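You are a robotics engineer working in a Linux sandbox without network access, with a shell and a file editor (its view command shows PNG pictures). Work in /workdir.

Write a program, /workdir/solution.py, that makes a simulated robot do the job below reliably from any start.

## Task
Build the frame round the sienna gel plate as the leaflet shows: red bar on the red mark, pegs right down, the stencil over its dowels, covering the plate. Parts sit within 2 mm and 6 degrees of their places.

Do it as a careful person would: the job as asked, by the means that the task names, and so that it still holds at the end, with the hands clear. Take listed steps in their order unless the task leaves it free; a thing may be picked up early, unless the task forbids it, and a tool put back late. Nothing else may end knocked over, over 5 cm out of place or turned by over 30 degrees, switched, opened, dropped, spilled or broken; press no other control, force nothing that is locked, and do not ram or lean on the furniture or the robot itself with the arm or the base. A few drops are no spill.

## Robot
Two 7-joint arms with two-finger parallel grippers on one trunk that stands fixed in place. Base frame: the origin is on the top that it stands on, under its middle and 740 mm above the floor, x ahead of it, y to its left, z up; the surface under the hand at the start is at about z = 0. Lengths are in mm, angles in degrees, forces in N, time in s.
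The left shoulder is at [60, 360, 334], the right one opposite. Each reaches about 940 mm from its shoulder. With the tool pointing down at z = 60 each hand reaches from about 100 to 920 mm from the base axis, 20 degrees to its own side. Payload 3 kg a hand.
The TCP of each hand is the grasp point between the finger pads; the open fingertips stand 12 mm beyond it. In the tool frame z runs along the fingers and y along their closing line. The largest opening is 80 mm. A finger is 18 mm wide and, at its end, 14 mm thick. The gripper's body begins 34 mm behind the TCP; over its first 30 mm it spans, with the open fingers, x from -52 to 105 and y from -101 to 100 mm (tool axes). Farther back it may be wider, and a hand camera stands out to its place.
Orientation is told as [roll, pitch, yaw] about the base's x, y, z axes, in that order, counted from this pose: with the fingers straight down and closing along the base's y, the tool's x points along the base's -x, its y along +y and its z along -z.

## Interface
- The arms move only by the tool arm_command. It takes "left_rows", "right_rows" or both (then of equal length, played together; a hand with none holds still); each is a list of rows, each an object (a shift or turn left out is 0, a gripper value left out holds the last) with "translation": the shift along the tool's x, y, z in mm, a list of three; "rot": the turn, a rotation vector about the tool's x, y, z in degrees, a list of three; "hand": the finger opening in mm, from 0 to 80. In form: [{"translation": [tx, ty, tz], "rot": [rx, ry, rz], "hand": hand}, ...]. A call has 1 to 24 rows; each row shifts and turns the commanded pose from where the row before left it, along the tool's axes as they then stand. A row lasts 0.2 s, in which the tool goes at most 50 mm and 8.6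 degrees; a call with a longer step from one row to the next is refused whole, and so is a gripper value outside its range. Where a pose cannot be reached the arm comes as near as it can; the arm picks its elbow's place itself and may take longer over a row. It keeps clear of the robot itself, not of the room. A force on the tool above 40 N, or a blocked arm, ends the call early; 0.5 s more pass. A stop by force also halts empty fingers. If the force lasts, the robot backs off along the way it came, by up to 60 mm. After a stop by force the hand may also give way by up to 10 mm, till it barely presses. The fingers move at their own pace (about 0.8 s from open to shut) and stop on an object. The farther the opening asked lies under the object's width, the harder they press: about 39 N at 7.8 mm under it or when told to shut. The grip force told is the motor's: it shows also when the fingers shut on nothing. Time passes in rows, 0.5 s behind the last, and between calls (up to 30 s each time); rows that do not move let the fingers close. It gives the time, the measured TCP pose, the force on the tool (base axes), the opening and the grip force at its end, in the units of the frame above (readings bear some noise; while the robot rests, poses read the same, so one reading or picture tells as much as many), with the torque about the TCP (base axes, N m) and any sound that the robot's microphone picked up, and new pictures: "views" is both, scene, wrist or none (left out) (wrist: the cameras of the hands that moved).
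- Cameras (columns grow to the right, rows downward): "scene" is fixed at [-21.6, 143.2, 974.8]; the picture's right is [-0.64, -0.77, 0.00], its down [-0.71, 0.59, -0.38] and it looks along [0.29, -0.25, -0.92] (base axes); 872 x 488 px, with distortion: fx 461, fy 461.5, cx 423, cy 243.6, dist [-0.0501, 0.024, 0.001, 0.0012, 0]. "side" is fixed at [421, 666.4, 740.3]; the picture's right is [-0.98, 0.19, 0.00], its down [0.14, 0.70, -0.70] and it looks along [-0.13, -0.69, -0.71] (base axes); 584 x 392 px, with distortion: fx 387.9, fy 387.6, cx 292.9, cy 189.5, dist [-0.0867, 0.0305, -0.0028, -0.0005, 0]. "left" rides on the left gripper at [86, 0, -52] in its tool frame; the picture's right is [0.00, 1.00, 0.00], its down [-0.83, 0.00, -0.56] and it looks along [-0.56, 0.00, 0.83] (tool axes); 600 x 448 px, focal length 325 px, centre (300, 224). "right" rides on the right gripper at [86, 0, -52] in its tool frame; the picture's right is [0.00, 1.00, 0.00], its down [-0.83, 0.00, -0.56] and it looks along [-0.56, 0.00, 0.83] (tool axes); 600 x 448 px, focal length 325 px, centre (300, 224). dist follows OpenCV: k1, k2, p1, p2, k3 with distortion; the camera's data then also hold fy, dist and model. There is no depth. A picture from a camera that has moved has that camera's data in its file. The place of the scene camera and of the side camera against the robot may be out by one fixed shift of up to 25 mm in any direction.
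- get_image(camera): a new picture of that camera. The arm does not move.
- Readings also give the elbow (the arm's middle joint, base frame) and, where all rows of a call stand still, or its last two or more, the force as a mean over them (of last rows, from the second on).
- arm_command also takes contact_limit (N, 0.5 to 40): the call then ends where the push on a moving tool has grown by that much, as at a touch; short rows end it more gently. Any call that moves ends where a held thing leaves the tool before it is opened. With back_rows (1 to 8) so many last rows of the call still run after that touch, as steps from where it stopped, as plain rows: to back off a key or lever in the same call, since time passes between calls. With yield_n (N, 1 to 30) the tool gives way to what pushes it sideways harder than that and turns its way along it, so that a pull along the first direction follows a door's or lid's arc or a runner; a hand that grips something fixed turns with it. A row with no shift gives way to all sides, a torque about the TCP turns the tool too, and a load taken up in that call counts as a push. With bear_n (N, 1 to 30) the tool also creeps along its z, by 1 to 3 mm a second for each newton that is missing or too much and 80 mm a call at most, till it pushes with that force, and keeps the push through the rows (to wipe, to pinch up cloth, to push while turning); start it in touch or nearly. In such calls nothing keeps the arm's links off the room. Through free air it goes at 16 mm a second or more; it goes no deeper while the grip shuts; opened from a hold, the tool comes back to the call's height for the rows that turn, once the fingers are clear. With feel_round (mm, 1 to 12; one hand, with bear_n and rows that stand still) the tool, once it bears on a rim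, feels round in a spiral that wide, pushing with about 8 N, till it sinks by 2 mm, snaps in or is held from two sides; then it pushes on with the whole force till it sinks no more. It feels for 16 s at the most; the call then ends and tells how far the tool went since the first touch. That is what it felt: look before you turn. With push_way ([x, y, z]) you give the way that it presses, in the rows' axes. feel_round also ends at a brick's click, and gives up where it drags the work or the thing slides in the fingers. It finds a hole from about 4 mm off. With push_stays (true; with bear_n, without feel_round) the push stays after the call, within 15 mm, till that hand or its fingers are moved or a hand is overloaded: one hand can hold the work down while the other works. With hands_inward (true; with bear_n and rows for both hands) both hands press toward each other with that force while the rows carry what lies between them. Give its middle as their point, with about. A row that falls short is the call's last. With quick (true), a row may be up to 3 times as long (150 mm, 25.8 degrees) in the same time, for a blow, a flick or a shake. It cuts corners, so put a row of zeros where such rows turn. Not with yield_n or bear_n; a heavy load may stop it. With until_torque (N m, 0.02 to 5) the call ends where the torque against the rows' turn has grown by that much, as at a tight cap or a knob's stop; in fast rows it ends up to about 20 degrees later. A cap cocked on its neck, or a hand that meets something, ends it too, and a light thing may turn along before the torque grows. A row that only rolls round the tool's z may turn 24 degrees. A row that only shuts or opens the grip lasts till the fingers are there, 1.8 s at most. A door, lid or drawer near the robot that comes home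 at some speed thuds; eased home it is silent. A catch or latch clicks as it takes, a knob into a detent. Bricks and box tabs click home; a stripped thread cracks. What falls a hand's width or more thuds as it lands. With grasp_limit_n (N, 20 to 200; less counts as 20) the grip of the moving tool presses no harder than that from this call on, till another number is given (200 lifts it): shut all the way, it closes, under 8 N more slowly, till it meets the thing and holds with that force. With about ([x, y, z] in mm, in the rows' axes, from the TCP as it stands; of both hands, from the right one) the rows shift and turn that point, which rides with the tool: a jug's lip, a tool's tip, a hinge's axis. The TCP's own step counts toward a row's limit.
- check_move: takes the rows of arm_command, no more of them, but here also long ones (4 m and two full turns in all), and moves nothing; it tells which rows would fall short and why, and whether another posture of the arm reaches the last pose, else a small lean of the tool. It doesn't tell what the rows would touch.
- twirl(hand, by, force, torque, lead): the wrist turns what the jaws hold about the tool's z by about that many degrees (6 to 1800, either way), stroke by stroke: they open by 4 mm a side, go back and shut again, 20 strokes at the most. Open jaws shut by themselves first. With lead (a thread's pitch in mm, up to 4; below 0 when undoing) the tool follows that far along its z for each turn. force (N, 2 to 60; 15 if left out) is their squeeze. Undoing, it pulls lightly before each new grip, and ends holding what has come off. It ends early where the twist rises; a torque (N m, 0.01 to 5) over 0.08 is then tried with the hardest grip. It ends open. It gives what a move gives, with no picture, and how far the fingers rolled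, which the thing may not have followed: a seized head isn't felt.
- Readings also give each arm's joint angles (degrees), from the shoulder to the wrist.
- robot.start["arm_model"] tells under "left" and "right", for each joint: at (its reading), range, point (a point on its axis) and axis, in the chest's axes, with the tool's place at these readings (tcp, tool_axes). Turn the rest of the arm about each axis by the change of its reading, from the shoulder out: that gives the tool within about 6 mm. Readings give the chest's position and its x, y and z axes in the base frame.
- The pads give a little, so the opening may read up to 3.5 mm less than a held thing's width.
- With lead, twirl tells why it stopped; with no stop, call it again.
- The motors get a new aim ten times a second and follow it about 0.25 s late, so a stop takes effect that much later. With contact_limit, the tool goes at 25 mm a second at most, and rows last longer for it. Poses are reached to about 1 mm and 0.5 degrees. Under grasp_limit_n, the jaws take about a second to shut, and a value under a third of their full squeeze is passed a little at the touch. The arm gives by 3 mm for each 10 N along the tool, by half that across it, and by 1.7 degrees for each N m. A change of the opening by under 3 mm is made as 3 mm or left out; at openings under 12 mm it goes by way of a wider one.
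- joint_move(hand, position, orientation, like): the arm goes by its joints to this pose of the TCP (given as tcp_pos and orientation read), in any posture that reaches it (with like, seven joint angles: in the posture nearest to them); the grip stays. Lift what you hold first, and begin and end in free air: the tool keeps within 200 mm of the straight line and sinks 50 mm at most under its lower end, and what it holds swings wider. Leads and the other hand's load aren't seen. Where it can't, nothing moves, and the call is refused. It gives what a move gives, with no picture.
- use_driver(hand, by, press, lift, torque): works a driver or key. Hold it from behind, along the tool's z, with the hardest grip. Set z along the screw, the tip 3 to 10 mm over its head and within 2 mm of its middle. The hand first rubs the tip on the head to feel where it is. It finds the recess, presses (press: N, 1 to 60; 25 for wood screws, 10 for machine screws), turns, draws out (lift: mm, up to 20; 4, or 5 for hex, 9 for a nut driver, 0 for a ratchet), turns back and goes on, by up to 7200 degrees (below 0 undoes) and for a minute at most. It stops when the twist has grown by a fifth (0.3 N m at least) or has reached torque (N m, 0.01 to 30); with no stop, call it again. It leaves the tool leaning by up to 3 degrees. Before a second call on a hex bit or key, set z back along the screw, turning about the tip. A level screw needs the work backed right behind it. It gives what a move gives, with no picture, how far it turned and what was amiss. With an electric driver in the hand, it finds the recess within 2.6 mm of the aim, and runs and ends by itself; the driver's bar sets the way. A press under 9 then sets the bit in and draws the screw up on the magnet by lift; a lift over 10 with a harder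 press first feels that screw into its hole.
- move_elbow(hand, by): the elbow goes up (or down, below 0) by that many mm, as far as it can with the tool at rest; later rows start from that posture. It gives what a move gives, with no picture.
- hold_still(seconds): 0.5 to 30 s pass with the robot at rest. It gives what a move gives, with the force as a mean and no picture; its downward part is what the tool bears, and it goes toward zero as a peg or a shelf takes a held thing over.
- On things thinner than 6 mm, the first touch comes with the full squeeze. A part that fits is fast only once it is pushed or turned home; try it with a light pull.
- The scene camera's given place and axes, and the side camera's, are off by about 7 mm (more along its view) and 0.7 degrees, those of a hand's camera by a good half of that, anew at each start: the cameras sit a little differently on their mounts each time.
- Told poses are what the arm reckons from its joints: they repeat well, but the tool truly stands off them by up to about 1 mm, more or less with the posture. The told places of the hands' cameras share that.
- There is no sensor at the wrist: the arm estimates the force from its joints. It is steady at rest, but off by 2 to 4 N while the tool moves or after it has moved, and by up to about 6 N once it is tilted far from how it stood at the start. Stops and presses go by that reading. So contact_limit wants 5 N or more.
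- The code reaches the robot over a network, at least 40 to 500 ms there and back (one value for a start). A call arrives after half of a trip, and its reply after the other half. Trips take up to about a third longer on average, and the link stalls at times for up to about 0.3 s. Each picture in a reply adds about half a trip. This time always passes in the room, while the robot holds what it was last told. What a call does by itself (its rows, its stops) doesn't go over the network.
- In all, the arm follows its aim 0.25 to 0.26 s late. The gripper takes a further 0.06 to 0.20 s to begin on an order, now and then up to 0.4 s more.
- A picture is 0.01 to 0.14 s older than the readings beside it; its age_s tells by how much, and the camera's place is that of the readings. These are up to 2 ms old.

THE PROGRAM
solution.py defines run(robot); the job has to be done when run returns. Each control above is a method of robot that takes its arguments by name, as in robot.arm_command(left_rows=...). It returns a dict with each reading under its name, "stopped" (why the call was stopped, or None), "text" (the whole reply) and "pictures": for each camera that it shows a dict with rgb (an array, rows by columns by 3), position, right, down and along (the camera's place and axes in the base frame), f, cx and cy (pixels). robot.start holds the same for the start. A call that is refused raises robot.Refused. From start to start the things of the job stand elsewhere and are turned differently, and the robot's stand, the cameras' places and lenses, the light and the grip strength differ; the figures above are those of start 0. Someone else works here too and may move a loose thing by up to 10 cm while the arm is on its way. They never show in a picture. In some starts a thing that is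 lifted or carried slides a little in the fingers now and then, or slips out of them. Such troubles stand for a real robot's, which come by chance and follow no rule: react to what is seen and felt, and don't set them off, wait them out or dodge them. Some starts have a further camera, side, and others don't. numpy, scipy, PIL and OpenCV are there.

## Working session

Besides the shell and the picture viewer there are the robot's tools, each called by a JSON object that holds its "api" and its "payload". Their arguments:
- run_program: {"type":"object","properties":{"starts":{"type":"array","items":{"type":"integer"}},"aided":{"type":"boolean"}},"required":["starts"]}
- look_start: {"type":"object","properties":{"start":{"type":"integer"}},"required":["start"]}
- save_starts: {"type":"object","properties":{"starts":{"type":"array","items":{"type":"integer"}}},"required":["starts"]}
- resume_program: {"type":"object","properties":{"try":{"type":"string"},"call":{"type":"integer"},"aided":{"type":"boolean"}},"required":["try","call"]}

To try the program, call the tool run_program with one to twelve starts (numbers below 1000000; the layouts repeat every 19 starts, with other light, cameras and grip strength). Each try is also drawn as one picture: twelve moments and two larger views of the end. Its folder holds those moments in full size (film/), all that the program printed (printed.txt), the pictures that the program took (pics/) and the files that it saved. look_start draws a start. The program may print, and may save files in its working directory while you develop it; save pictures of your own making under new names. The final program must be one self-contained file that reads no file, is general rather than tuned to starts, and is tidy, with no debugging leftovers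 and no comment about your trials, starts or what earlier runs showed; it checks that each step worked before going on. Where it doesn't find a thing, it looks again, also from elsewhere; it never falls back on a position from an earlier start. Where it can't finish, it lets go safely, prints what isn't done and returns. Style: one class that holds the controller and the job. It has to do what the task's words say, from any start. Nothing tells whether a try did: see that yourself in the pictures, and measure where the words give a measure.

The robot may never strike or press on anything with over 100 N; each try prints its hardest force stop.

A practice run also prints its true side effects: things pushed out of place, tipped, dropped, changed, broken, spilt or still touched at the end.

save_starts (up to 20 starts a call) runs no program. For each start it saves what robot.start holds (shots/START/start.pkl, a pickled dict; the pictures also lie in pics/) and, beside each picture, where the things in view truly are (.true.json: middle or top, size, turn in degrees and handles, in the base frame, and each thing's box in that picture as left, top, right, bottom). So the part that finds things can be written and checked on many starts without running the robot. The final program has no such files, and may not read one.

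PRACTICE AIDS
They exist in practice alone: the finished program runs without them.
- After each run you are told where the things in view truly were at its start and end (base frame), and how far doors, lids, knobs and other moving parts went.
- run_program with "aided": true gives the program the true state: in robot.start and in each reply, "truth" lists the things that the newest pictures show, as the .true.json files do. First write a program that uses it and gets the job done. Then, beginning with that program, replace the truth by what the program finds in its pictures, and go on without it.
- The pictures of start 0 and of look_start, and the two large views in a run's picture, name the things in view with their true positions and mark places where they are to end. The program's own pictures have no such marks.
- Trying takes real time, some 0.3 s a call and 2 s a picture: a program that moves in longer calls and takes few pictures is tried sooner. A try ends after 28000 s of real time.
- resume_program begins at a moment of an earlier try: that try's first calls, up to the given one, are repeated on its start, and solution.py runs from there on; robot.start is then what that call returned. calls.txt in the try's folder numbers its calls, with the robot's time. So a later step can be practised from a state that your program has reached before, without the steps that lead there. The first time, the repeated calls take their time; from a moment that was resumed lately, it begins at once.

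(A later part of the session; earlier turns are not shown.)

```bash
cd /workdir; mkdir -p src
cat > src/a_head.py <<'E'
"""Builds the registration frame round the gel plate, in the order of its leaflet.

Poses are 4 x 4 matrices in the robot's base frame; lengths are in mm and angles in degrees.
"""
from itertools import product
from types import SimpleNamespace

import cv2
import numpy as np
from numpy.linalg import inv, norm
from scipy.spatial.transform import Rotation

HANDS = {'left': 1, 'right': -1}
FINGERS_DOWN = np.diag([-1.0, 1.0, -1.0, 1.0])
CAMERA_MOUNT = np.array([86.0, 0.0, -52.0])
CAMERA_LEAN = 34
UP = np.array([0.0, 0.0, 1.0])


def frame(x=0.0, y=0.0, z=0.0, roll=0.0, pitch=0.0, yaw=0.0):
    """The pose with this place and these turns about x, y and z, in that order."""
    pose = np.eye(4)
    pose[:3, :3] = Rotation.from_euler('xyz', [roll, pitch, yaw], degrees=True).as_matrix()
    pose[:3, 3] = x, y, z
    return pose


def nudged(pose, shift=(0, 0, 0), turn=(0, 0, 0)):
    """The pose shifted, and turned about its own origin, along the base's axes."""
    result = pose.copy()
    result[:3, :3] = Rotation.from_rotvec(turn, degrees=True).as_matrix() @ pose[:3, :3]
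    result[:3, 3] += shift
    return result


def gap(start, goal):
    """The shift and the turn that nudge start onto goal."""
    turn = Rotation.from_matrix(goal[:3, :3] @ start[:3, :3].T).as_rotvec(degrees=True)
    return goal[:3, 3] - start[:3, 3], turn


def placed(pose, points):
    return np.asarray(points, float) @ pose[:3, :3].T + pose[:3, 3]


def unit(vector):
    return vector / (norm(vector, axis=-1, keepdims=True) + 1e-12)


def heading(vector):
    return np.degrees(np.arctan2(vector[1], vector[0]))


def wrapped(angle, middle=0.0):
    return (angle - middle + 180) % 360 - 180 + middle


def rectangle(x0, x1, y0, y1, z):
    corners = [(x0, y0, z), (x1, y0, z), (x1, y1, z), (x0, y1, z)]
    return list(zip(corners, corners[1:] + corners[:1]))


def shape(boxes=(), rods=(), lines=(), rings=(), spacing=3.0):
    """A model: solid boxes (x0, x1, y0, y1, z0, z1) and rods along z (radius, z0, z1), with
    points strung along its straight edges (from, to) and its round ones (x, y, z, radius)."""
    points, tangents = [np.empty((0, 3))], [np.empty((0, 3))]
    for start, end in np.array(lines, float).reshape(-1, 2, 3):
        length = norm(end - start)
        steps = np.linspace(1.5, length - 1.5, max(3, int(length / spacing)))
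        points.append(start + np.outer(steps, unit(end - start)))
        tangents.append(np.tile(unit(end - start), (len(steps), 1)))
    angles = np.linspace(0, 2 * np.pi, 24, endpoint=False)
    for x, y, z, radius in rings:
        points.append([x, y, z] + radius * np.c_[np.cos(angles), np.sin(angles), 0 * angles])
        tangents.append(np.c_[-np.sin(angles), np.cos(angles), 0 * angles])
    bounds = [*boxes, *((-r, r, -r, r, z0, z1) for r, z0, z1 in rods)]
    return SimpleNamespace(points=np.vstack(points), tangents=np.vstack(tangents), rods=rods,
                           boxes=np.array(boxes, float).reshape(-1, 3, 2),
                           bounds=np.array(bounds, float).reshape(-1, 3, 2))


def bar_shape(length, height, lap, notch_side, wide_holes=()):
    """A 20 mm wide bar along x with a drilled half lap at +-lap; notch_side is 1 for the top."""
    face, end = notch_side * height / 2, length / 2
    floor = face - notch_side * 8
    stops = [-end, -lap - 10.45, -lap + 10.45, lap - 10.45, lap + 10.45, end]
    spans = list(zip(stops, stops[1:], [face, floor, face, floor, face]))
    profile = [(-end, -face), *((x, z) for x0, x1, z in spans for x in (x0, x1)), (end, -face)]
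    lines = [((x, -10, z), (x, 10, z)) for x, z in profile]
    for (x0, z0), (x1, z1) in zip(profile, profile[1:] + profile[:1]):
        lines += [((x0, y, z0), (x1, y, z1)) for y in (-10, 10)]
    rings = [(x, 0, z, 4.1) for x in (-lap, lap) for z in (-face, floor)]
    rings += [(x, 0, z, 6.05) for x in wide_holes for z in (-face, face)]
    boxes = [(-end, end, -10, 10, *sorted((-face, floor)))]
    boxes += [(x0, x1, -10, 10, -height / 2, height / 2) for x0, x1, _ in spans[::2]]
    return shape(boxes, lines=lines, rings=rings)


def finger_shape(opening):
    """The fingers in the tool's frame, with the edges that face the hand's camera."""
    boxes, lines = [], []
    for side in (1, -1):
        def out(y):
            return side * (opening / 2 + y)
        boxes += [(-11, 11, *sorted((out(-1), out(16))), -7, 12),
                  (-12, 12, *sorted((out(5), out(28))), -34, -4)]
        lines += [((8.8, out(0), 10), (8.8, out(14), 10))]
        lines += [((8.8, out(y), -5), (8.8, out(y), 9)) for y in (9.4, 14.3)]
    return shape(boxes), shape(lines=lines, spacing=1)


# The base's origin is the middle of its top, with x toward the red mark. The bars and the
# stencil's rail run along their x and the rods along their z; z is up in the finished frame.
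SHAPES = {
    'base': shape(
        boxes=[(-100, 100, -125, 125, -12, -3), (-40, 40, -65.5, 65.5, 0, 16),
               *((-100, 100, y0, y1, -3, 0) for y0, y1 in ((-125, -100.4), (-79.6, 79.6), (100.4, 125)))],
        lines=[*rectangle(-100, 100, -125, 125, 0), *rectangle(54, 74, -70, 70, 0),
               *rectangle(-86.4, 86.4, 79.6, 100.4, 0), *rectangle(-86.4, 86.4, -100.4, -79.6, 0)],
        rings=[(x, y, -3, 4.1) for x in (-64, 64) for y in (-90, 90)]),
    'side bar': bar_shape(172, 19, 64, 1),
    'red bar': bar_shape(224, 16, 90, -1, wide_holes=(-40, 40)),
    'pale bar': bar_shape(224, 16, 90, -1),
    'peg': shape(rods=[(8, 5.5, 17), (4, -17.5, 5.5)], spacing=1.5,
                 rings=[(0, 0, 17.2, 7.7), (0, 0, 5.5, 8), (0, 0, -17.3, 3.7)]),
    'dowel': shape(rods=[(6, -16.5, 16.5)], spacing=1.5,
                   rings=[(0, 0, s * z, r) for s in (1, -1) for z, r in ((18, 4.5), (16.5, 6))]),
    'stencil': shape(
        boxes=[(-66, 66, -11, 11, -6, 6), (-66, 66, 11, 105, -6, -5.5)],
        lines=[*rectangle(-66, 66, -11, 11, 6), *rectangle(-66, 66, -11, 11, -5.5),
               *rectangle(-66, 66, 11, 105, -5.5)[1:]],
        rings=[(x, 0, z, 6.5) for x in (-40, 40) for z in (-6, 6)]),
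}
E
cat > src/c_fit.py <<'E'

    # ------------------------------------------------------------------ fitting models to pictures

    def view(self, hand):
        """The hand's picture from the last reply, with the place of its calibrated camera."""
        picture = self.state['pictures'][hand]
        told = frame(*picture['position'])
        told[:3, :3] = Rotation.from_matrix(np.c_[picture['right'], picture['down'], picture['along']]).as_matrix()
        return SimpleNamespace(
            hand=hand, told=told, camera=told @ self.camera_fix.get(hand, np.eye(4)), tool=self.tool(hand),
            opening=self.opening(hand), focal=picture['f'], centre=np.array([picture['cx'], picture['cy']]) - 0.5,
            image=cv2.GaussianBlur(picture['rgb'].astype(np.float32), (0, 0), 0.7))

    @staticmethod
    def project(view, points):
        """Pixels of the points, and the points in the camera's axes."""
        local = placed(inv(view.camera), points)
        return local[..., :2] / np.maximum(local[..., 2:], 1) * view.focal + view.centre, local

    @staticmethod
    def sample(image, pixels):
        pixels = pixels.astype(np.float32)
        return cv2.remap(image, pixels[..., 0], pixels[..., 1], cv2.INTER_LINEAR, borderMode=cv2.BORDER_REPLICATE)

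    @staticmethod
    def hidden(points, eye, model, pose):
        """Which of the points the model at this pose hides from the eye."""
        start = placed(inv(pose), points)
        ray = placed(inv(pose), eye) - start + 1e-7
        cuts = (model.boxes + [0.03, -0.03] - start[:, None, :, None]) / ray[:, None, :, None]
        enter, leave = cuts.min(3).max(2), cuts.max(3).min(2)
        result = ((enter < leave) & (leave > 0) & (enter < 1)).any(1)
        for radius, z0, z1 in model.rods:
            square = (ray[:, :2] ** 2).sum(1)
            middle = -(start[:, :2] * ray[:, :2]).sum(1) / square
            miss = ((start[:, :2] + middle[:, None] * ray[:, :2]) ** 2).sum(1)
            half = np.sqrt(np.maximum((radius - 0.05) ** 2 - miss, 0) / square)
            cuts = ([z0 + 0.03, z1 - 0.03] - start[:, 2:]) / ray[:, 2:]
            enter, leave = np.maximum(middle - half, cuts.min(1)), np.minimum(middle + half, cuts.max(1))
            result |= (enter < leave) & (leave > 0) & (enter < 1)
        return result

    def visible(self, view, points, covers):
        """Which of the points lie in the picture, hidden by none of the (model, pose) covers."""
        pixels, local = self.project(view, points)
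        seen = (local[:, 2] > 20) & (pixels > 3).all(1) & (pixels < np.array(view.image.shape[1::-1]) - 4).all(1)
        for model, pose in covers:
            seen[seen] = ~self.hidden(points[seen], view.camera[:3, 3], model, pose)
        return seen

    def find_edges(self, model, pose, view, covers, reach):
        """Looks for the picture's edge within reach pixels of each visible edge point of the model.

        Gives for each point the offset to that edge, its contrast, how the offset changes with the
        pose, and whether the point lies on an edge that runs along the model's length."""
        points, tangents = [model.points], [model.tangents]
        eye = placed(inv(pose), view.camera[:3, 3])
        for radius, z0, z1 in model.rods:
            if norm(eye[:2]) > radius:
                for side in (1, -1):
                    angle = np.radians(heading(eye)) + side * np.arccos(radius / norm(eye[:2]))
                    heights = np.arange(z0 + 1, z1 - 0.5, 1.5)
                    points.append([(radius * np.cos(angle), radius * np.sin(angle), z) for z in heights])
                    tangents.append(np.tile(UP, (len(heights), 1)))
        points, tangents = placed(pose, np.vstack(points)), np.vstack(tangents)
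        seen = self.visible(view, points, [(model, pose), *covers])
        points, tangents = points[seen], tangents[seen]
        if not seen.any():
            return np.empty((0, 9))
        pixels, local = self.project(view, points)
        along = unit(self.project(view, points + 0.1 * tangents @ pose[:3, :3].T)[0] - pixels)
        across = along[:, ::-1] * [1, -1]
        offsets = np.arange(-reach - 1.5, reach + 1.6, 0.5)
        line = pixels[:, None] + offsets[:, None] * across[:, None]
        profile = np.mean([self.sample(view.image, line + step * along[:, None]) for step in (-1.2, 0, 1.2)], 0)
        contrast = norm(profile[:, 4:] - profile[:, :-4], axis=2)
        before, here, after, offsets = contrast[:, :-2], contrast[:, 1:-1], contrast[:, 2:], offsets[3:-3]
        merit = ((here >= before) & (here > after)) * np.minimum(here, 40) * np.exp(-(offsets / reach) ** 2)
        best = np.arange(len(points)), merit.argmax(1)
        bend = np.minimum(before[best] - 2 * here[best] + after[best], -1e-6)
        offset = offsets[best[1]] + np.clip((before[best] - after[best]) / bend / 4, -0.5, 0.5)
        slope = np.c_[across, -(across * local[:, :2]).sum(1) / local[:, 2]] * view.focal / local[:, 2:]
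        slope = slope @ view.camera[:3, :3].T
        lengthwise = np.abs(tangents[:, 2 if model.rods else 0]) > 0.999
        return np.c_[offset, here[best] * (merit[best] > 0), slope,
                     np.radians(np.cross(points - pose[:3, 3], slope)), lengthwise]

    def fit(self, model, guess, views, doubt, covers=(), reach=8, fingers=True):
        """Moves the model from the guess onto the edges in the views.

        doubt is how far the guess may be out: in mm along, and degrees about, the model's axes.
        Gives the pose and its quality, the share of the model's edges that were found."""
        axes = np.kron(np.eye(2), guess[:3, :3])
        trust = axes @ np.diag(np.array(doubt, float) ** -2) @ axes.T
        covers = [[*covers, (finger_shape(view.opening)[0], view.tool)] if fingers else covers for view in views]
        pose = guess
        for reach in [reach, *(r for r in (10, 7, 5, 3, 2, 1.5) if r < reach), 1.5]:
            edges = np.vstack([self.find_edges(model, pose, *seen, reach) for seen in zip(views, covers)])
            if len(edges) < 20:
                return guess, 0.0
            offset, contrast, slope, step = edges[:, 0], edges[:, 1], edges[:, 2:8], np.zeros(6)
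            for width in reach * np.array([0.6, 0.6, 0.3, 0.3, 0.3]):
                weight = np.clip(contrast / 20 - 0.15, 0, 1) / (1 + ((offset - slope @ step) / width) ** 2) ** 2
                weighted = slope.T * weight * min(1, 3 / reach) ** 2
                step = np.linalg.solve(weighted @ slope + trust, weighted @ offset + trust @ np.hstack(gap(pose, guess)))
            pose = nudged(pose, step[:3], step[3:])
        found = np.clip(contrast / 6 - 0.5, 0, 1) * np.exp(-((offset - slope @ step) / 0.9) ** 2)
        groups = [found[edges[:, 8] == kind] for kind in (0, 1)]
        return pose, float(np.mean([group.sum() / (len(group) + 2) for group in groups if len(group)]))

    def best_fit(self, model, guesses, *details, **options):
        return max((self.fit(model, guess, *details, **options) for guess in guesses), key=lambda fit: fit[1])

    def calibrate_on_fingers(self, view, twist=0.001):
        """Corrects the camera's place on the hand so that the fingers stand where they are seen."""
        start = placed(inv(view.tool), view.camera[:3, 3]) - CAMERA_MOUNT
        known = view.hand in self.camera_fix
        shifts = [(0, 0, 0)] if known else [start + (0, y, z) for y, z in product((-6, -3, 0, 3, 6), repeat=2)]
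        tool, quality = self.best_fit(finger_shape(view.opening)[1], [view.tool @ frame(*shift) for shift in shifts],
                                      [view], (5, 5, 5, twist, 0.001, twist), fingers=False)
        if quality > 0.5:
            view.camera = view.tool @ inv(tool) @ view.camera
            self.camera_fix[view.hand] = inv(view.told) @ view.camera
        return quality > 0.5
E
cat > src/b_arm.py <<'E'


class FrameBuilder:
    """The controller of both arms, and the job."""

    def __init__(self, robot):
        self.robot = robot
        self.state = robot.start
        self.camera_fix = {}

    # ------------------------------------------------------------------ moving the arms

    def tool(self, hand):
        return frame(*self.state[f'{hand}_tcp_pos'], *self.state[f'{hand}_orientation']) @ FINGERS_DOWN

    def opening(self, hand):
        return self.state[f'{hand}_grip_width']

    @staticmethod
    def rows(start, goals, step, turn):
        """Rows of at most step mm and turn degrees that lead from start through the goals."""
        rows = []
        for goal in goals:
            shift, twist = gap(start, goal)
            count = int(np.ceil(max(norm(shift) / step, norm(twist) / turn, 1)))
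            for _ in range(count):
                rows.append({'translation': (shift @ start[:3, :3] / count).tolist(),
                             'rot': (twist @ start[:3, :3] / count).tolist()})
                start = nudged(start, shift / count, twist / count)
        return rows

    def play(self, hand, rows, look=False, **options):
        """Plays the rows; with look, ends at rest with a picture. Gives why it stopped, or None."""
        rows = rows + [{}] * (3 if look else 0)
        for first in range(0, len(rows), 24):
            views = {'views': 'wrist'} if look and first + 24 >= len(rows) else {}
            self.state = self.robot.arm_command(**{f'{hand}_rows': rows[first:first + 24]}, **views, **options)
            if self.state['stopped']:
                break
        return self.state['stopped']

    def move(self, hand, goals, step=45, turn=8, opening=None, **options):
        rows = self.rows(self.tool(hand), goals, step, turn)
        if opening is not None:
            rows[0]['hand'] = float(opening)
        return self.play(hand, rows, **options)

    def set_fingers(self, hand, opening):
        self.play(hand, [{'hand': float(opening)}])
E
cat > dev/rec.py <<'E'


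import pickle, traceback, time
class Recorder:
    def __init__(s, robot):
        s.r = robot; s.start = robot.start; s.Refused = robot.Refused; s.log = [('start', {}, robot.start)]
    def __getattr__(s, name):
        def call(**kw):
            out = getattr(s.r, name)(**kw)
            s.log.append((name, kw, out))
            if out.get('stopped'): print('   [stop]', out['stopped'][:110])
            return out
        return call
def run(robot):
    np.set_printoptions(precision=2, suppress=True, linewidth=150)
    rec = Recorder(robot); t = time.process_time()
    try: dev_main(rec)
    except Exception: print(traceback.format_exc())
    finally:
        pickle.dump(rec.log, open('log.pkl', 'wb')); print('cpu %.0f s' % (time.process_time() - t))
E
cat > dev/build.py <<'E'
import sys,glob
mode=sys.argv[1]
s=''.join(open(f).read() for f in sorted(glob.glob('/workdir/src/*.py')))
open('/workdir/dev/core.py','w').write(s)
if mode=='dev': s+=''.join(open(f).read() for f in ['/workdir/dev/rec.py']+sys.argv[2:])
compile(s,'solution.py','exec')
open('/workdir/solution.py','w').write(s); print(len(s.split('\n')),'lines')
E
cat > dev/exp_common.py <<'E'

def truth(b, name):
    return [t for t in b.robot.start['truth'] if name in t['name']]
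def tp(x, y, z, yaw=0, pitch=0): return frame(x, y, z, 0, pitch, yaw) @ FINGERS_DOWN
def calib(b, h, by):
    b.move(h, [tp(330, by, 290, 0, 34) @ frame(*-CAMERA_MOUNT)], opening=80, look=True)
    v = b.view(h); b.calibrate_on_fingers(v)
    T, q = b.fit(SHAPES['base'], frame(320, by, 24), [v], (5, 5, 5, 1, 1, 1))
    v.camera = nudged(v.camera, turn=np.degrees(np.cross(T[:3, 2], UP)))
    b.calibrate_on_fingers(v, 0.5)
    T, q = b.fit(SHAPES['base'], frame(320, by, 24), [v], (5, 5, 5, 1, 1, 1)); print('calib', h, q, np.hstack(gap(frame(320, by, 24), T)))
    return T
def grab(b, h, kind, T, dz, yaw, pitch=0, opening=45):
    G = tp(*(T[:3, 3] + [0, 0, dz]), yaw, pitch)
    b.move(h, [nudged(G, (0, 0, 60))], opening=opening, look=True)
    T2, q = b.fit(SHAPES[kind], T, [b.view(h)], (3, 3, 1, 1, 1, 2)); print('see', kind, '%.2f' % q, np.hstack(gap(T, T2)))
    G = tp(*(T2[:3, 3] + [0, 0, dz]), yaw + (0 if SHAPES[kind].rods else gap(T, T2)[1][2]), pitch)
    b.move(h, [nudged(G, (0, 0, 15))], step=20); b.move(h, [G], step=4)
    held = inv(b.tool(h)) @ T2
    b.set_fingers(h, 0); print('grip', b.opening(h), b.state[h + '_grip_force'])
    b.move(h, [nudged(b.tool(h), (0, 0, 55))], step=12)
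    return held
def above(b, h, kind, held, sup, Ts, rel, lift, covers=()):
    b.move(h, [nudged(Ts @ rel, (0, 0, lift)) @ inv(held)], step=20, look=True)
    v = b.view(h)
    P, q = b.fit(SHAPES[kind], v.tool @ held, [v], (3, 1, 2, 1, 2, 1) if not SHAPES[kind].rods else (1.5, 1.5, 1, 1, 1, 1))
    S, qs = b.fit(SHAPES[sup], Ts, [v], (3, 3, 1.5, .3, .3, .5), covers=[(SHAPES[kind], P), *covers])
    print('  held q%.2f' % q, np.hstack(gap(v.tool @ held, P)), 'support q%.2f' % qs, np.hstack(gap(Ts, S)))
    return inv(v.tool) @ P, S
def report(b, h, kind, held, goal, tag):
    e = np.hstack(gap(goal, b.tool(h) @ held))
    print('  ', tag, e, b.state[h + '_force'], b.state['time_s'], [l for l in b.state['text'].split('\n') if 'feel' in l or 'touch' in l or 'sound' in l or 'sank' in l])
def seen(b, h, kind, held, goal, sup, Ts, rel):
    b.play(h, [], look=True); v = b.view(h)
    P, q = b.fit(SHAPES[kind], v.tool @ held, [v], (3, 1, 2, 2, 3, 1))
    S, qs = b.fit(SHAPES[sup], Ts, [v], (3, 3, 1.5, .3, .3, .5), covers=[(SHAPES[kind], P)])
    print('   SEEN q%.2f %.2f' % (q, qs), np.hstack(gap(S @ rel, P)), 'slid', np.hstack(gap(v.tool @ held, P)))
E
cat > dev/exp1.py <<'E'

def dev_main(robot):
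    b = FrameBuilder(robot); h = 'right'; by = 8
    b.move('left', [tp(400, 540, 300, 30)]); b.move(h, [tp(430, -250, 300)])
    B = calib(b, h, by)
    held = grab(b, h, 'side bar', frame(385, -167, 21.5, yaw=-2), 5, -2)
    rel = frame(0, -90, 6.5); rng = np.random.default_rng(0)
    b.move(h, [nudged(B @ rel, (0, 0, 45)) @ inv(held)], step=25)
    for k in range(10):
        held, B = above(b, h, 'side bar', held, 'base', B, rel, 14)
        goal = B @ rel @ frame(*(rng.normal(size=2) * .3), 0)
        if k % 2 == 0:
            b.move(h, [nudged(goal, (0, 0, 5)) @ inv(held)], step=3); report(b, h, 'side bar', held, goal, 'flat pre')
            b.play(h, [{}] * 3, bear_n=10, feel_round=3); report(b, h, 'side bar', held, goal, 'feel')
        else:
            c = np.array([86, 10, -9.5])
            def at(dx, dy, dz, t): return goal @ frame(*(c + [dx, dy, dz]), -4 * t, 5 * t) @ frame(*-c) @ inv(held)
            b.move(h, [at(-3, -1.5, 7, 1)], step=5, turn=2)
            b.move(h, [at(-3, -1.5, -1, 1), at(-3, 1.5, -1.5, 1), at(1.5, 0, -1.5, 1), at(1, 0, -2, 0)], step=1.5, turn=1); report(b, h, 'side bar', held, goal, 'tilt')
        seen(b, h, 'side bar', held, goal, 'base', B, rel)
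        b.move(h, [nudged(b.tool(h), (0, 0, 25))], step=5)
E
python3 dev/build.py dev dev/exp_common.py dev/exp1.py
```

```text
385 lines
```

{"api": "run_program", "payload": {"starts": [0], "aided": true}}

```text
start 0: the program ran to its end; ended at 145 s after 59 calls; force stops 3, the hardest at 51 N; side effects: gf side is still touched; picture: runs/009_start0/film.png
truly, at the start (base frame, mm): dark side bar middle [385.0, 183.0, 22.0], turned -88.0 degrees; dark side bar middle [385.0, -167.0, 22.0], turned -92.0 degrees; pale front bar middle [385.0, -227.0, 20.0], turned 1.0 degrees; red back bar middle [385.0, -287.0, 20.0], turned -1.0 degrees; yellow peg middle [245.0, -167.0, 30.0], turned -90.0 degrees; yellow peg middle [245.0, -217.0, 30.0], turned -90.0 degrees; yellow peg middle [245.0, -267.0, 30.0], turned -90.0 degrees; yellow peg middle [245.0, -317.0, 30.0], turned -90.0 degrees; register dowel middle [232.0, 155.0, 30.0], turned 81.0 degrees; register dowel middle [245.0, 258.0, 30.0], turned -90.0 degrees; framed pebble stencil middle [351.0, 309.0, 19.0], turned -145.0 degrees; frame leaflet middle [620.0, 8.0, 133.0], turned -90.0 degrees; frame project board middle [355.0, 8.0, 16.0], turned -90.0 degrees; gel plate base middle [320.0, 8.0, 26.0], turned -90.0 degrees; teal t-shirt middle [329.0, -496.0, 32.0], its own corners (two of the hem, then the upper outer ends) [[241.0, -504.0, 2.0], [314.0, -491.0, 1.0], [374.0, -594.0, 1.0], [270.0, -420.0, 1.0]], the middle of its top edge [416.0, -519.0, 2.0], 21% lying open
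truly, at the end (base frame, mm): dark side bar middle [385.0, 183.0, 22.0], turned -88.0 degrees; dark side bar middle [321.0, -82.0, 52.0], turned -90.0 degrees; pale front bar middle [385.0, -227.0, 20.0], turned 1.0 degrees; red back bar middle [385.0, -287.0, 20.0], turned -1.0 degrees; yellow peg middle [245.0, -167.0, 30.0], turned -90.0 degrees; yellow peg middle [245.0, -217.0, 30.0], turned -90.0 degrees; yellow peg middle [245.0, -267.0, 30.0], turned -90.0 degrees; yellow peg middle [245.0, -317.0, 30.0], turned -90.0 degrees; register dowel middle [232.0, 155.0, 30.0], turned 81.0 degrees; register dowel middle [245.0, 258.0, 30.0], turned -90.0 degrees; framed pebble stencil middle [351.0, 309.0, 19.0], turned -145.0 degrees; gel plate base middle [320.0, 8.0, 26.0], turned -90.0 degrees; frame project board middle [355.0, 8.0, 16.0], turned -90.0 degrees; spotted cloth middle [332.0, 521.0, 15.0], its own corners [[468.0, 591.0, 1.0], [253.0, 601.0, 1.0], [205.0, 443.0, 1.0], [448.0, 453.0, 2.0]], 38% lying open; frame leaflet middle [620.0, 8.0, 133.0], turned -90.0 degrees; teal t-shirt middle [329.0, -496.0, 32.0], its own corners (two of the hem, then the upper outer ends) [[241.0, -504.0, 2.0], [314.0, -491.0, 1.0], [374.0, -594.0, 1.0], [270.0, -420.0, 1.0]], the middle of its top edge [416.0, -519.0, 2.0], 21% lying open
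  4.9   1.3  -0.06  0.12] slid [-0.1   0.23  0.17  1.29 -0.02  0.19]
  held q0.53 [-0.18 -0.28  0.09  0.19  0.23 -0.01] support q0.47 [ 0.   -0.45  0.05 -0.   -0.01 -0.05]
   tilt [ 0.76  0.16  4.88 -0.01  0.79  0.44] [-5.9, -4.4, 20.8] 61.8 []
   SEEN q0.52 0.93 [0.89 0.36 4.47 0.21 0.49 0.44] slid [-0.24 -0.05 -0.44  0.22  0.12  0.15]
  held q0.60 [ 0.13  0.2  -0.22  0.03 -0.12  0.05] support q0.93 [-0.    0.41 -0.05  0.    0.01  0.06]
   flat pre [ 0.87 -0.08  5.34  0.12 -0.04  0.23] [0.3, -1.8, -2.3] 67.6 []
   [stop] stopped in row 3 (right hand): the force on the tool passed its limit at 51 N (the readings are from after the
   feel [ 4.93 -0.12  4.55  0.22 -0.13  1.63] [0.4, -1.0, -2.1] 73.1 ['the right tool went since the first touch: [4.4, -0.4, 0.0]']
   SEEN q0.56 0.94 [ 4.5  -1.76  3.92  0.5  -0.18  1.79] slid [ 0.07  0.02  0.51  0.21 -0.03 -0.  ]
  held q0.54 [-0.15 -0.04  0.09  0.04  0.    0.02] support q0.93 [-0.    0.01 -0.    0.   -0.01 -0.06]
   tilt [0.88 0.31 4.44 0.46 0.18 0.31] [-0.4, -5.1, 19.0] 84.0 []
   SEEN q0.54 0.93 [0.46 0.4  4.77 0.68 0.02 0.2 ] slid [-0.16 -0.01  0.33  0.12  0.06 -0.05]
  held q0.56 [ 0.01 -0.07  0.65  0.12  0.06  0.02] support q0.76 [-0.1  -0.08  0.01 -0.    0.01  0.04]
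   flat pre [ 0.56  0.26  5.38  0.28 -0.07  0.19] [0.5, -0.5, -0.2] 90.1 []
   feel [-7.07 -3.69  5.29  0.28 -0.27 -1.11] [5.7, -6.2, 4.2] 97.3 ['the right tool went since the first touch: [-7.5, -3.9, 0.0]']
   SEEN q0.54 0.92 [-7.8  -2.86  4.99  0.92 -0.41 -0.99] slid [ 0.09  0.3   0.12  0.64 -0.15 -0.03]
  held q0.51 [ 0.11  0.17 -0.43  0.21 -0.09 -0.08] support q0.93 [-0.    0.3  -0.03  0.   -0.01 -0.06]
   tilt [1.29 0.38 4.77 0.38 0.25 0.26] [-3.7, -1.7, 17.3] 108.2 []
   SEEN q0.55 0.93 [0.47 0.28 4.69 0.41 0.31 0.37] slid [-0.27 -0.31  0.07  0.02  0.37  0.18]
  held q0.58 [-0.25  0.09  0.28 -0.08  0.03  0.02] support q0.83 [ 0.24 -0.26  0.03 -0.    0.01  0.03]
   flat pre [-0.73  0.09  5.22  0.3   0.17 -0.14] [1.1, 0.0, -3.2] 114.1 []
   feel [-5.01 -0.28  5.23  0.41 -0.04 -2.54] [-1.0, -7.4, 6.1] 131.1 ['the right tool went since the first touch: [-4.8, -0.5, 0.1]']
   SEEN q0.58 0.74 [-4.64  0.19  5.28  0.41  0.03 -2.51] slid [ 0.39 -0.1   0.2   0.    0.06  0.01]
  held q0.51 [ 0.27  0.02 -0.06 -0.08 -0.01 -0.01] support q0.73 [ 0.21  0.32 -0.04  0.   -0.   -0.03]
   tilt [0.78 0.21 5.01 0.42 0.17 0.08] [-2.2, -3.8, 17.9] 142.0 []
   SEEN q0.57 0.93 [0.66 0.9  4.94 0.57 0.05 0.08] slid [-0.06 -0.15 -0.01  0.04  0.1   0.02]
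cpu 1 s
```

```bash
cd /workdir && ls && wc -l src/*.py dev/*.py && cat src/a_head.py
```

```text
dev
pics
runs
shots
solution.py
src
start0
  133 src/a_head.py
   49 src/b_arm.py
  124 src/c_fit.py
   34 dev/base.py
    7 dev/build.py
  306 dev/core.py
   21 dev/exp1.py
   37 dev/exp_common.py
   31 dev/meas.py
   35 dev/meas2.py
   26 dev/meas3.py
   37 dev/meas4.py
   31 dev/meas5.py
   19 dev/mont.py
   20 dev/rec.py
  103 dev/vis.py
 1013 total
"""Builds the registration frame round the gel plate, in the order of its leaflet.

Poses are 4 x 4 matrices in the robot's base frame; lengths are in mm and angles in degrees.
"""
from itertools import product
from types import SimpleNamespace

import cv2
import numpy as np
from numpy.linalg import inv, norm
from scipy.spatial.transform import Rotation

HANDS = {'left': 1, 'right': -1}
FINGERS_DOWN = np.diag([-1.0, 1.0, -1.0, 1.0])
CAMERA_MOUNT = np.array([86.0, 0.0, -52.0])
CAMERA_LEAN = 34
UP = np.array([0.0, 0.0, 1.0])


def frame(x=0.0, y=0.0, z=0.0, roll=0.0, pitch=0.0, yaw=0.0):
    """The pose with this place and these turns about x, y and z, in that order."""
    pose = np.eye(4)
    pose[:3, :3] = Rotation.from_euler('xyz', [roll, pitch, yaw], degrees=True).as_matrix()
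    pose[:3, 3] = x, y, z
    return pose


def nudged(pose, shift=(0, 0, 0), turn=(0, 0, 0)):
    """The pose shifted, and turned about its own origin, along the base's axes."""
    result = pose.copy()
    result[:3, :3] = Rotation.from_rotvec(turn, degrees=True).as_matrix() @ pose[:3, :3]
    result[:3, 3] += shift
    return result


def gap(start, goal):
    """The shift and the turn that nudge start onto goal."""
    turn = Rotation.from_matrix(goal[:3, :3] @ start[:3, :3].T).as_rotvec(degrees=True)
    return goal[:3, 3] - start[:3, 3], turn


def placed(pose, points):
    return np.asarray(points, float) @ pose[:3, :3].T + pose[:3, 3]


def unit(vector):
    return vector / (norm(vector, axis=-1, keepdims=True) + 1e-12)


def heading(vector):
    return np.degrees(np.arctan2(vector[1], vector[0]))


def wrapped(angle, middle=0.0):
    return (angle - middle + 180) % 360 - 180 + middle


def rectangle(x0, x1, y0, y1, z):
    corners = [(x0, y0, z), (x1, y0, z), (x1, y1, z), (x0, y1, z)]
    return list(zip(corners, corners[1:] + corners[:1]))


def shape(boxes=(), rods=(), lines=(), rings=(), spacing=3.0):
    """A model: solid boxes (x0, x1, y0, y1, z0, z1) and rods along z (radius, z0, z1), with
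    points strung along its straight edges (from, to) and its round ones (x, y, z, radius)."""
    points, tangents = [np.empty((0, 3))], [np.empty((0, 3))]
    for start, end in np.array(lines, float).reshape(-1, 2, 3):
        length = norm(end - start)
        steps = np.linspace(1.5, length - 1.5, max(3, int(length / spacing)))
        points.append(start + np.outer(steps, unit(end - start)))
        tangents.append(np.tile(unit(end - start), (len(steps), 1)))
    angles = np.linspace(0, 2 * np.pi, 24, endpoint=False)
    for x, y, z, radius in rings:
        points.append([x, y, z] + radius * np.c_[np.cos(angles), np.sin(angles), 0 * angles])
        tangents.append(np.c_[-np.sin(angles), np.cos(angles), 0 * angles])
    bounds = [*boxes, *((-r, r, -r, r, z0, z1) for r, z0, z1 in rods)]
    return SimpleNamespace(points=np.vstack(points), tangents=np.vstack(tangents), rods=rods,
                           boxes=np.array(boxes, float).reshape(-1, 3, 2),
                           bounds=np.array(bounds, float).reshape(-1, 3, 2))


def bar_shape(length, height, lap, notch_side, wide_holes=()):
    """A 20 mm wide bar along x with a drilled half lap at +-lap; notch_side is 1 for the top."""
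    face, end = notch_side * height / 2, length / 2
    floor = face - notch_side * 8
    stops = [-end, -lap - 10.45, -lap + 10.45, lap - 10.45, lap + 10.45, end]
    spans = list(zip(stops, stops[1:], [face, floor, face, floor, face]))
    profile = [(-end, -face), *((x, z) for x0, x1, z in spans for x in (x0, x1)), (end, -face)]
    lines = [((x, -10, z), (x, 10, z)) for x, z in profile]
    for (x0, z0), (x1, z1) in zip(profile, profile[1:] + profile[:1]):
        lines += [((x0, y, z0), (x1, y, z1)) for y in (-10, 10)]
    rings = [(x, 0, z, 4.1) for x in (-lap, lap) for z in (-face, floor)]
    rings += [(x, 0, z, 6.05) for x in wide_holes for z in (-face, face)]
    boxes = [(-end, end, -10, 10, *sorted((-face, floor)))]
    boxes += [(x0, x1, -10, 10, -height / 2, height / 2) for x0, x1, _ in spans[::2]]
    return shape(boxes, lines=lines, rings=rings)


def finger_shape(opening):
    """The fingers in the tool's frame, with the edges that face the hand's camera."""
    boxes, lines = [], []
    for side in (1, -1):
        def out(y):
            return side * (opening / 2 + y)
        boxes += [(-11, 11, *sorted((out(-1), out(16))), -7, 12),
                  (-12, 12, *sorted((out(5), out(28))), -34, -4)]
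        lines += [((8.8, out(0), 10), (8.8, out(14), 10))]
        lines += [((8.8, out(y), -5), (8.8, out(y), 9)) for y in (9.4, 14.3)]
    return shape(boxes), shape(lines=lines, spacing=1)


# The base's origin is the middle of its top, with x toward the red mark. The bars and the
# stencil's rail run along their x and the rods along their z; z is up in the finished frame.
SHAPES = {
    'base': shape(
        boxes=[(-100, 100, -125, 125, -12, -3), (-40, 40, -65.5, 65.5, 0, 16),
               *((-100, 100, y0, y1, -3, 0) for y0, y1 in ((-125, -100.4), (-79.6, 79.6), (100.4, 125)))],
        lines=[*rectangle(-100, 100, -125, 125, 0), *rectangle(54, 74, -70, 70, 0),
               *rectangle(-86.4, 86.4, 79.6, 100.4, 0), *rectangle(-86.4, 86.4, -100.4, -79.6, 0)],
        rings=[(x, y, -3, 4.1) for x in (-64, 64) for y in (-90, 90)]),
    'side bar': bar_shape(172, 19, 64, 1),
    'red bar': bar_shape(224, 16, 90, -1, wide_holes=(-40, 40)),
    'pale bar': bar_shape(224, 16, 90, -1),
    'peg': shape(rods=[(8, 5.5, 17), (4, -17.5, 5.5)], spacing=1.5,
                 rings=[(0, 0, 17.2, 7.7), (0, 0, 5.5, 8), (0, 0, -17.3, 3.7)]),
    'dowel': shape(rods=[(6, -16.5, 16.5)], spacing=1.5,
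                   rings=[(0, 0, s * z, r) for s in (1, -1) for z, r in ((18, 4.5), (16.5, 6))]),
    'stencil': shape(
        boxes=[(-66, 66, -11, 11, -6, 6), (-66, 66, 11, 105, -6, -5.5)],
        lines=[*rectangle(-66, 66, -11, 11, 6), *rectangle(-66, 66, -11, 11, -5.5),
               *rectangle(-66, 66, 11, 105, -5.5)[1:]],
        rings=[(x, 0, z, 6.5) for x in (-40, 40) for z in (-6, 6)]),
}
```

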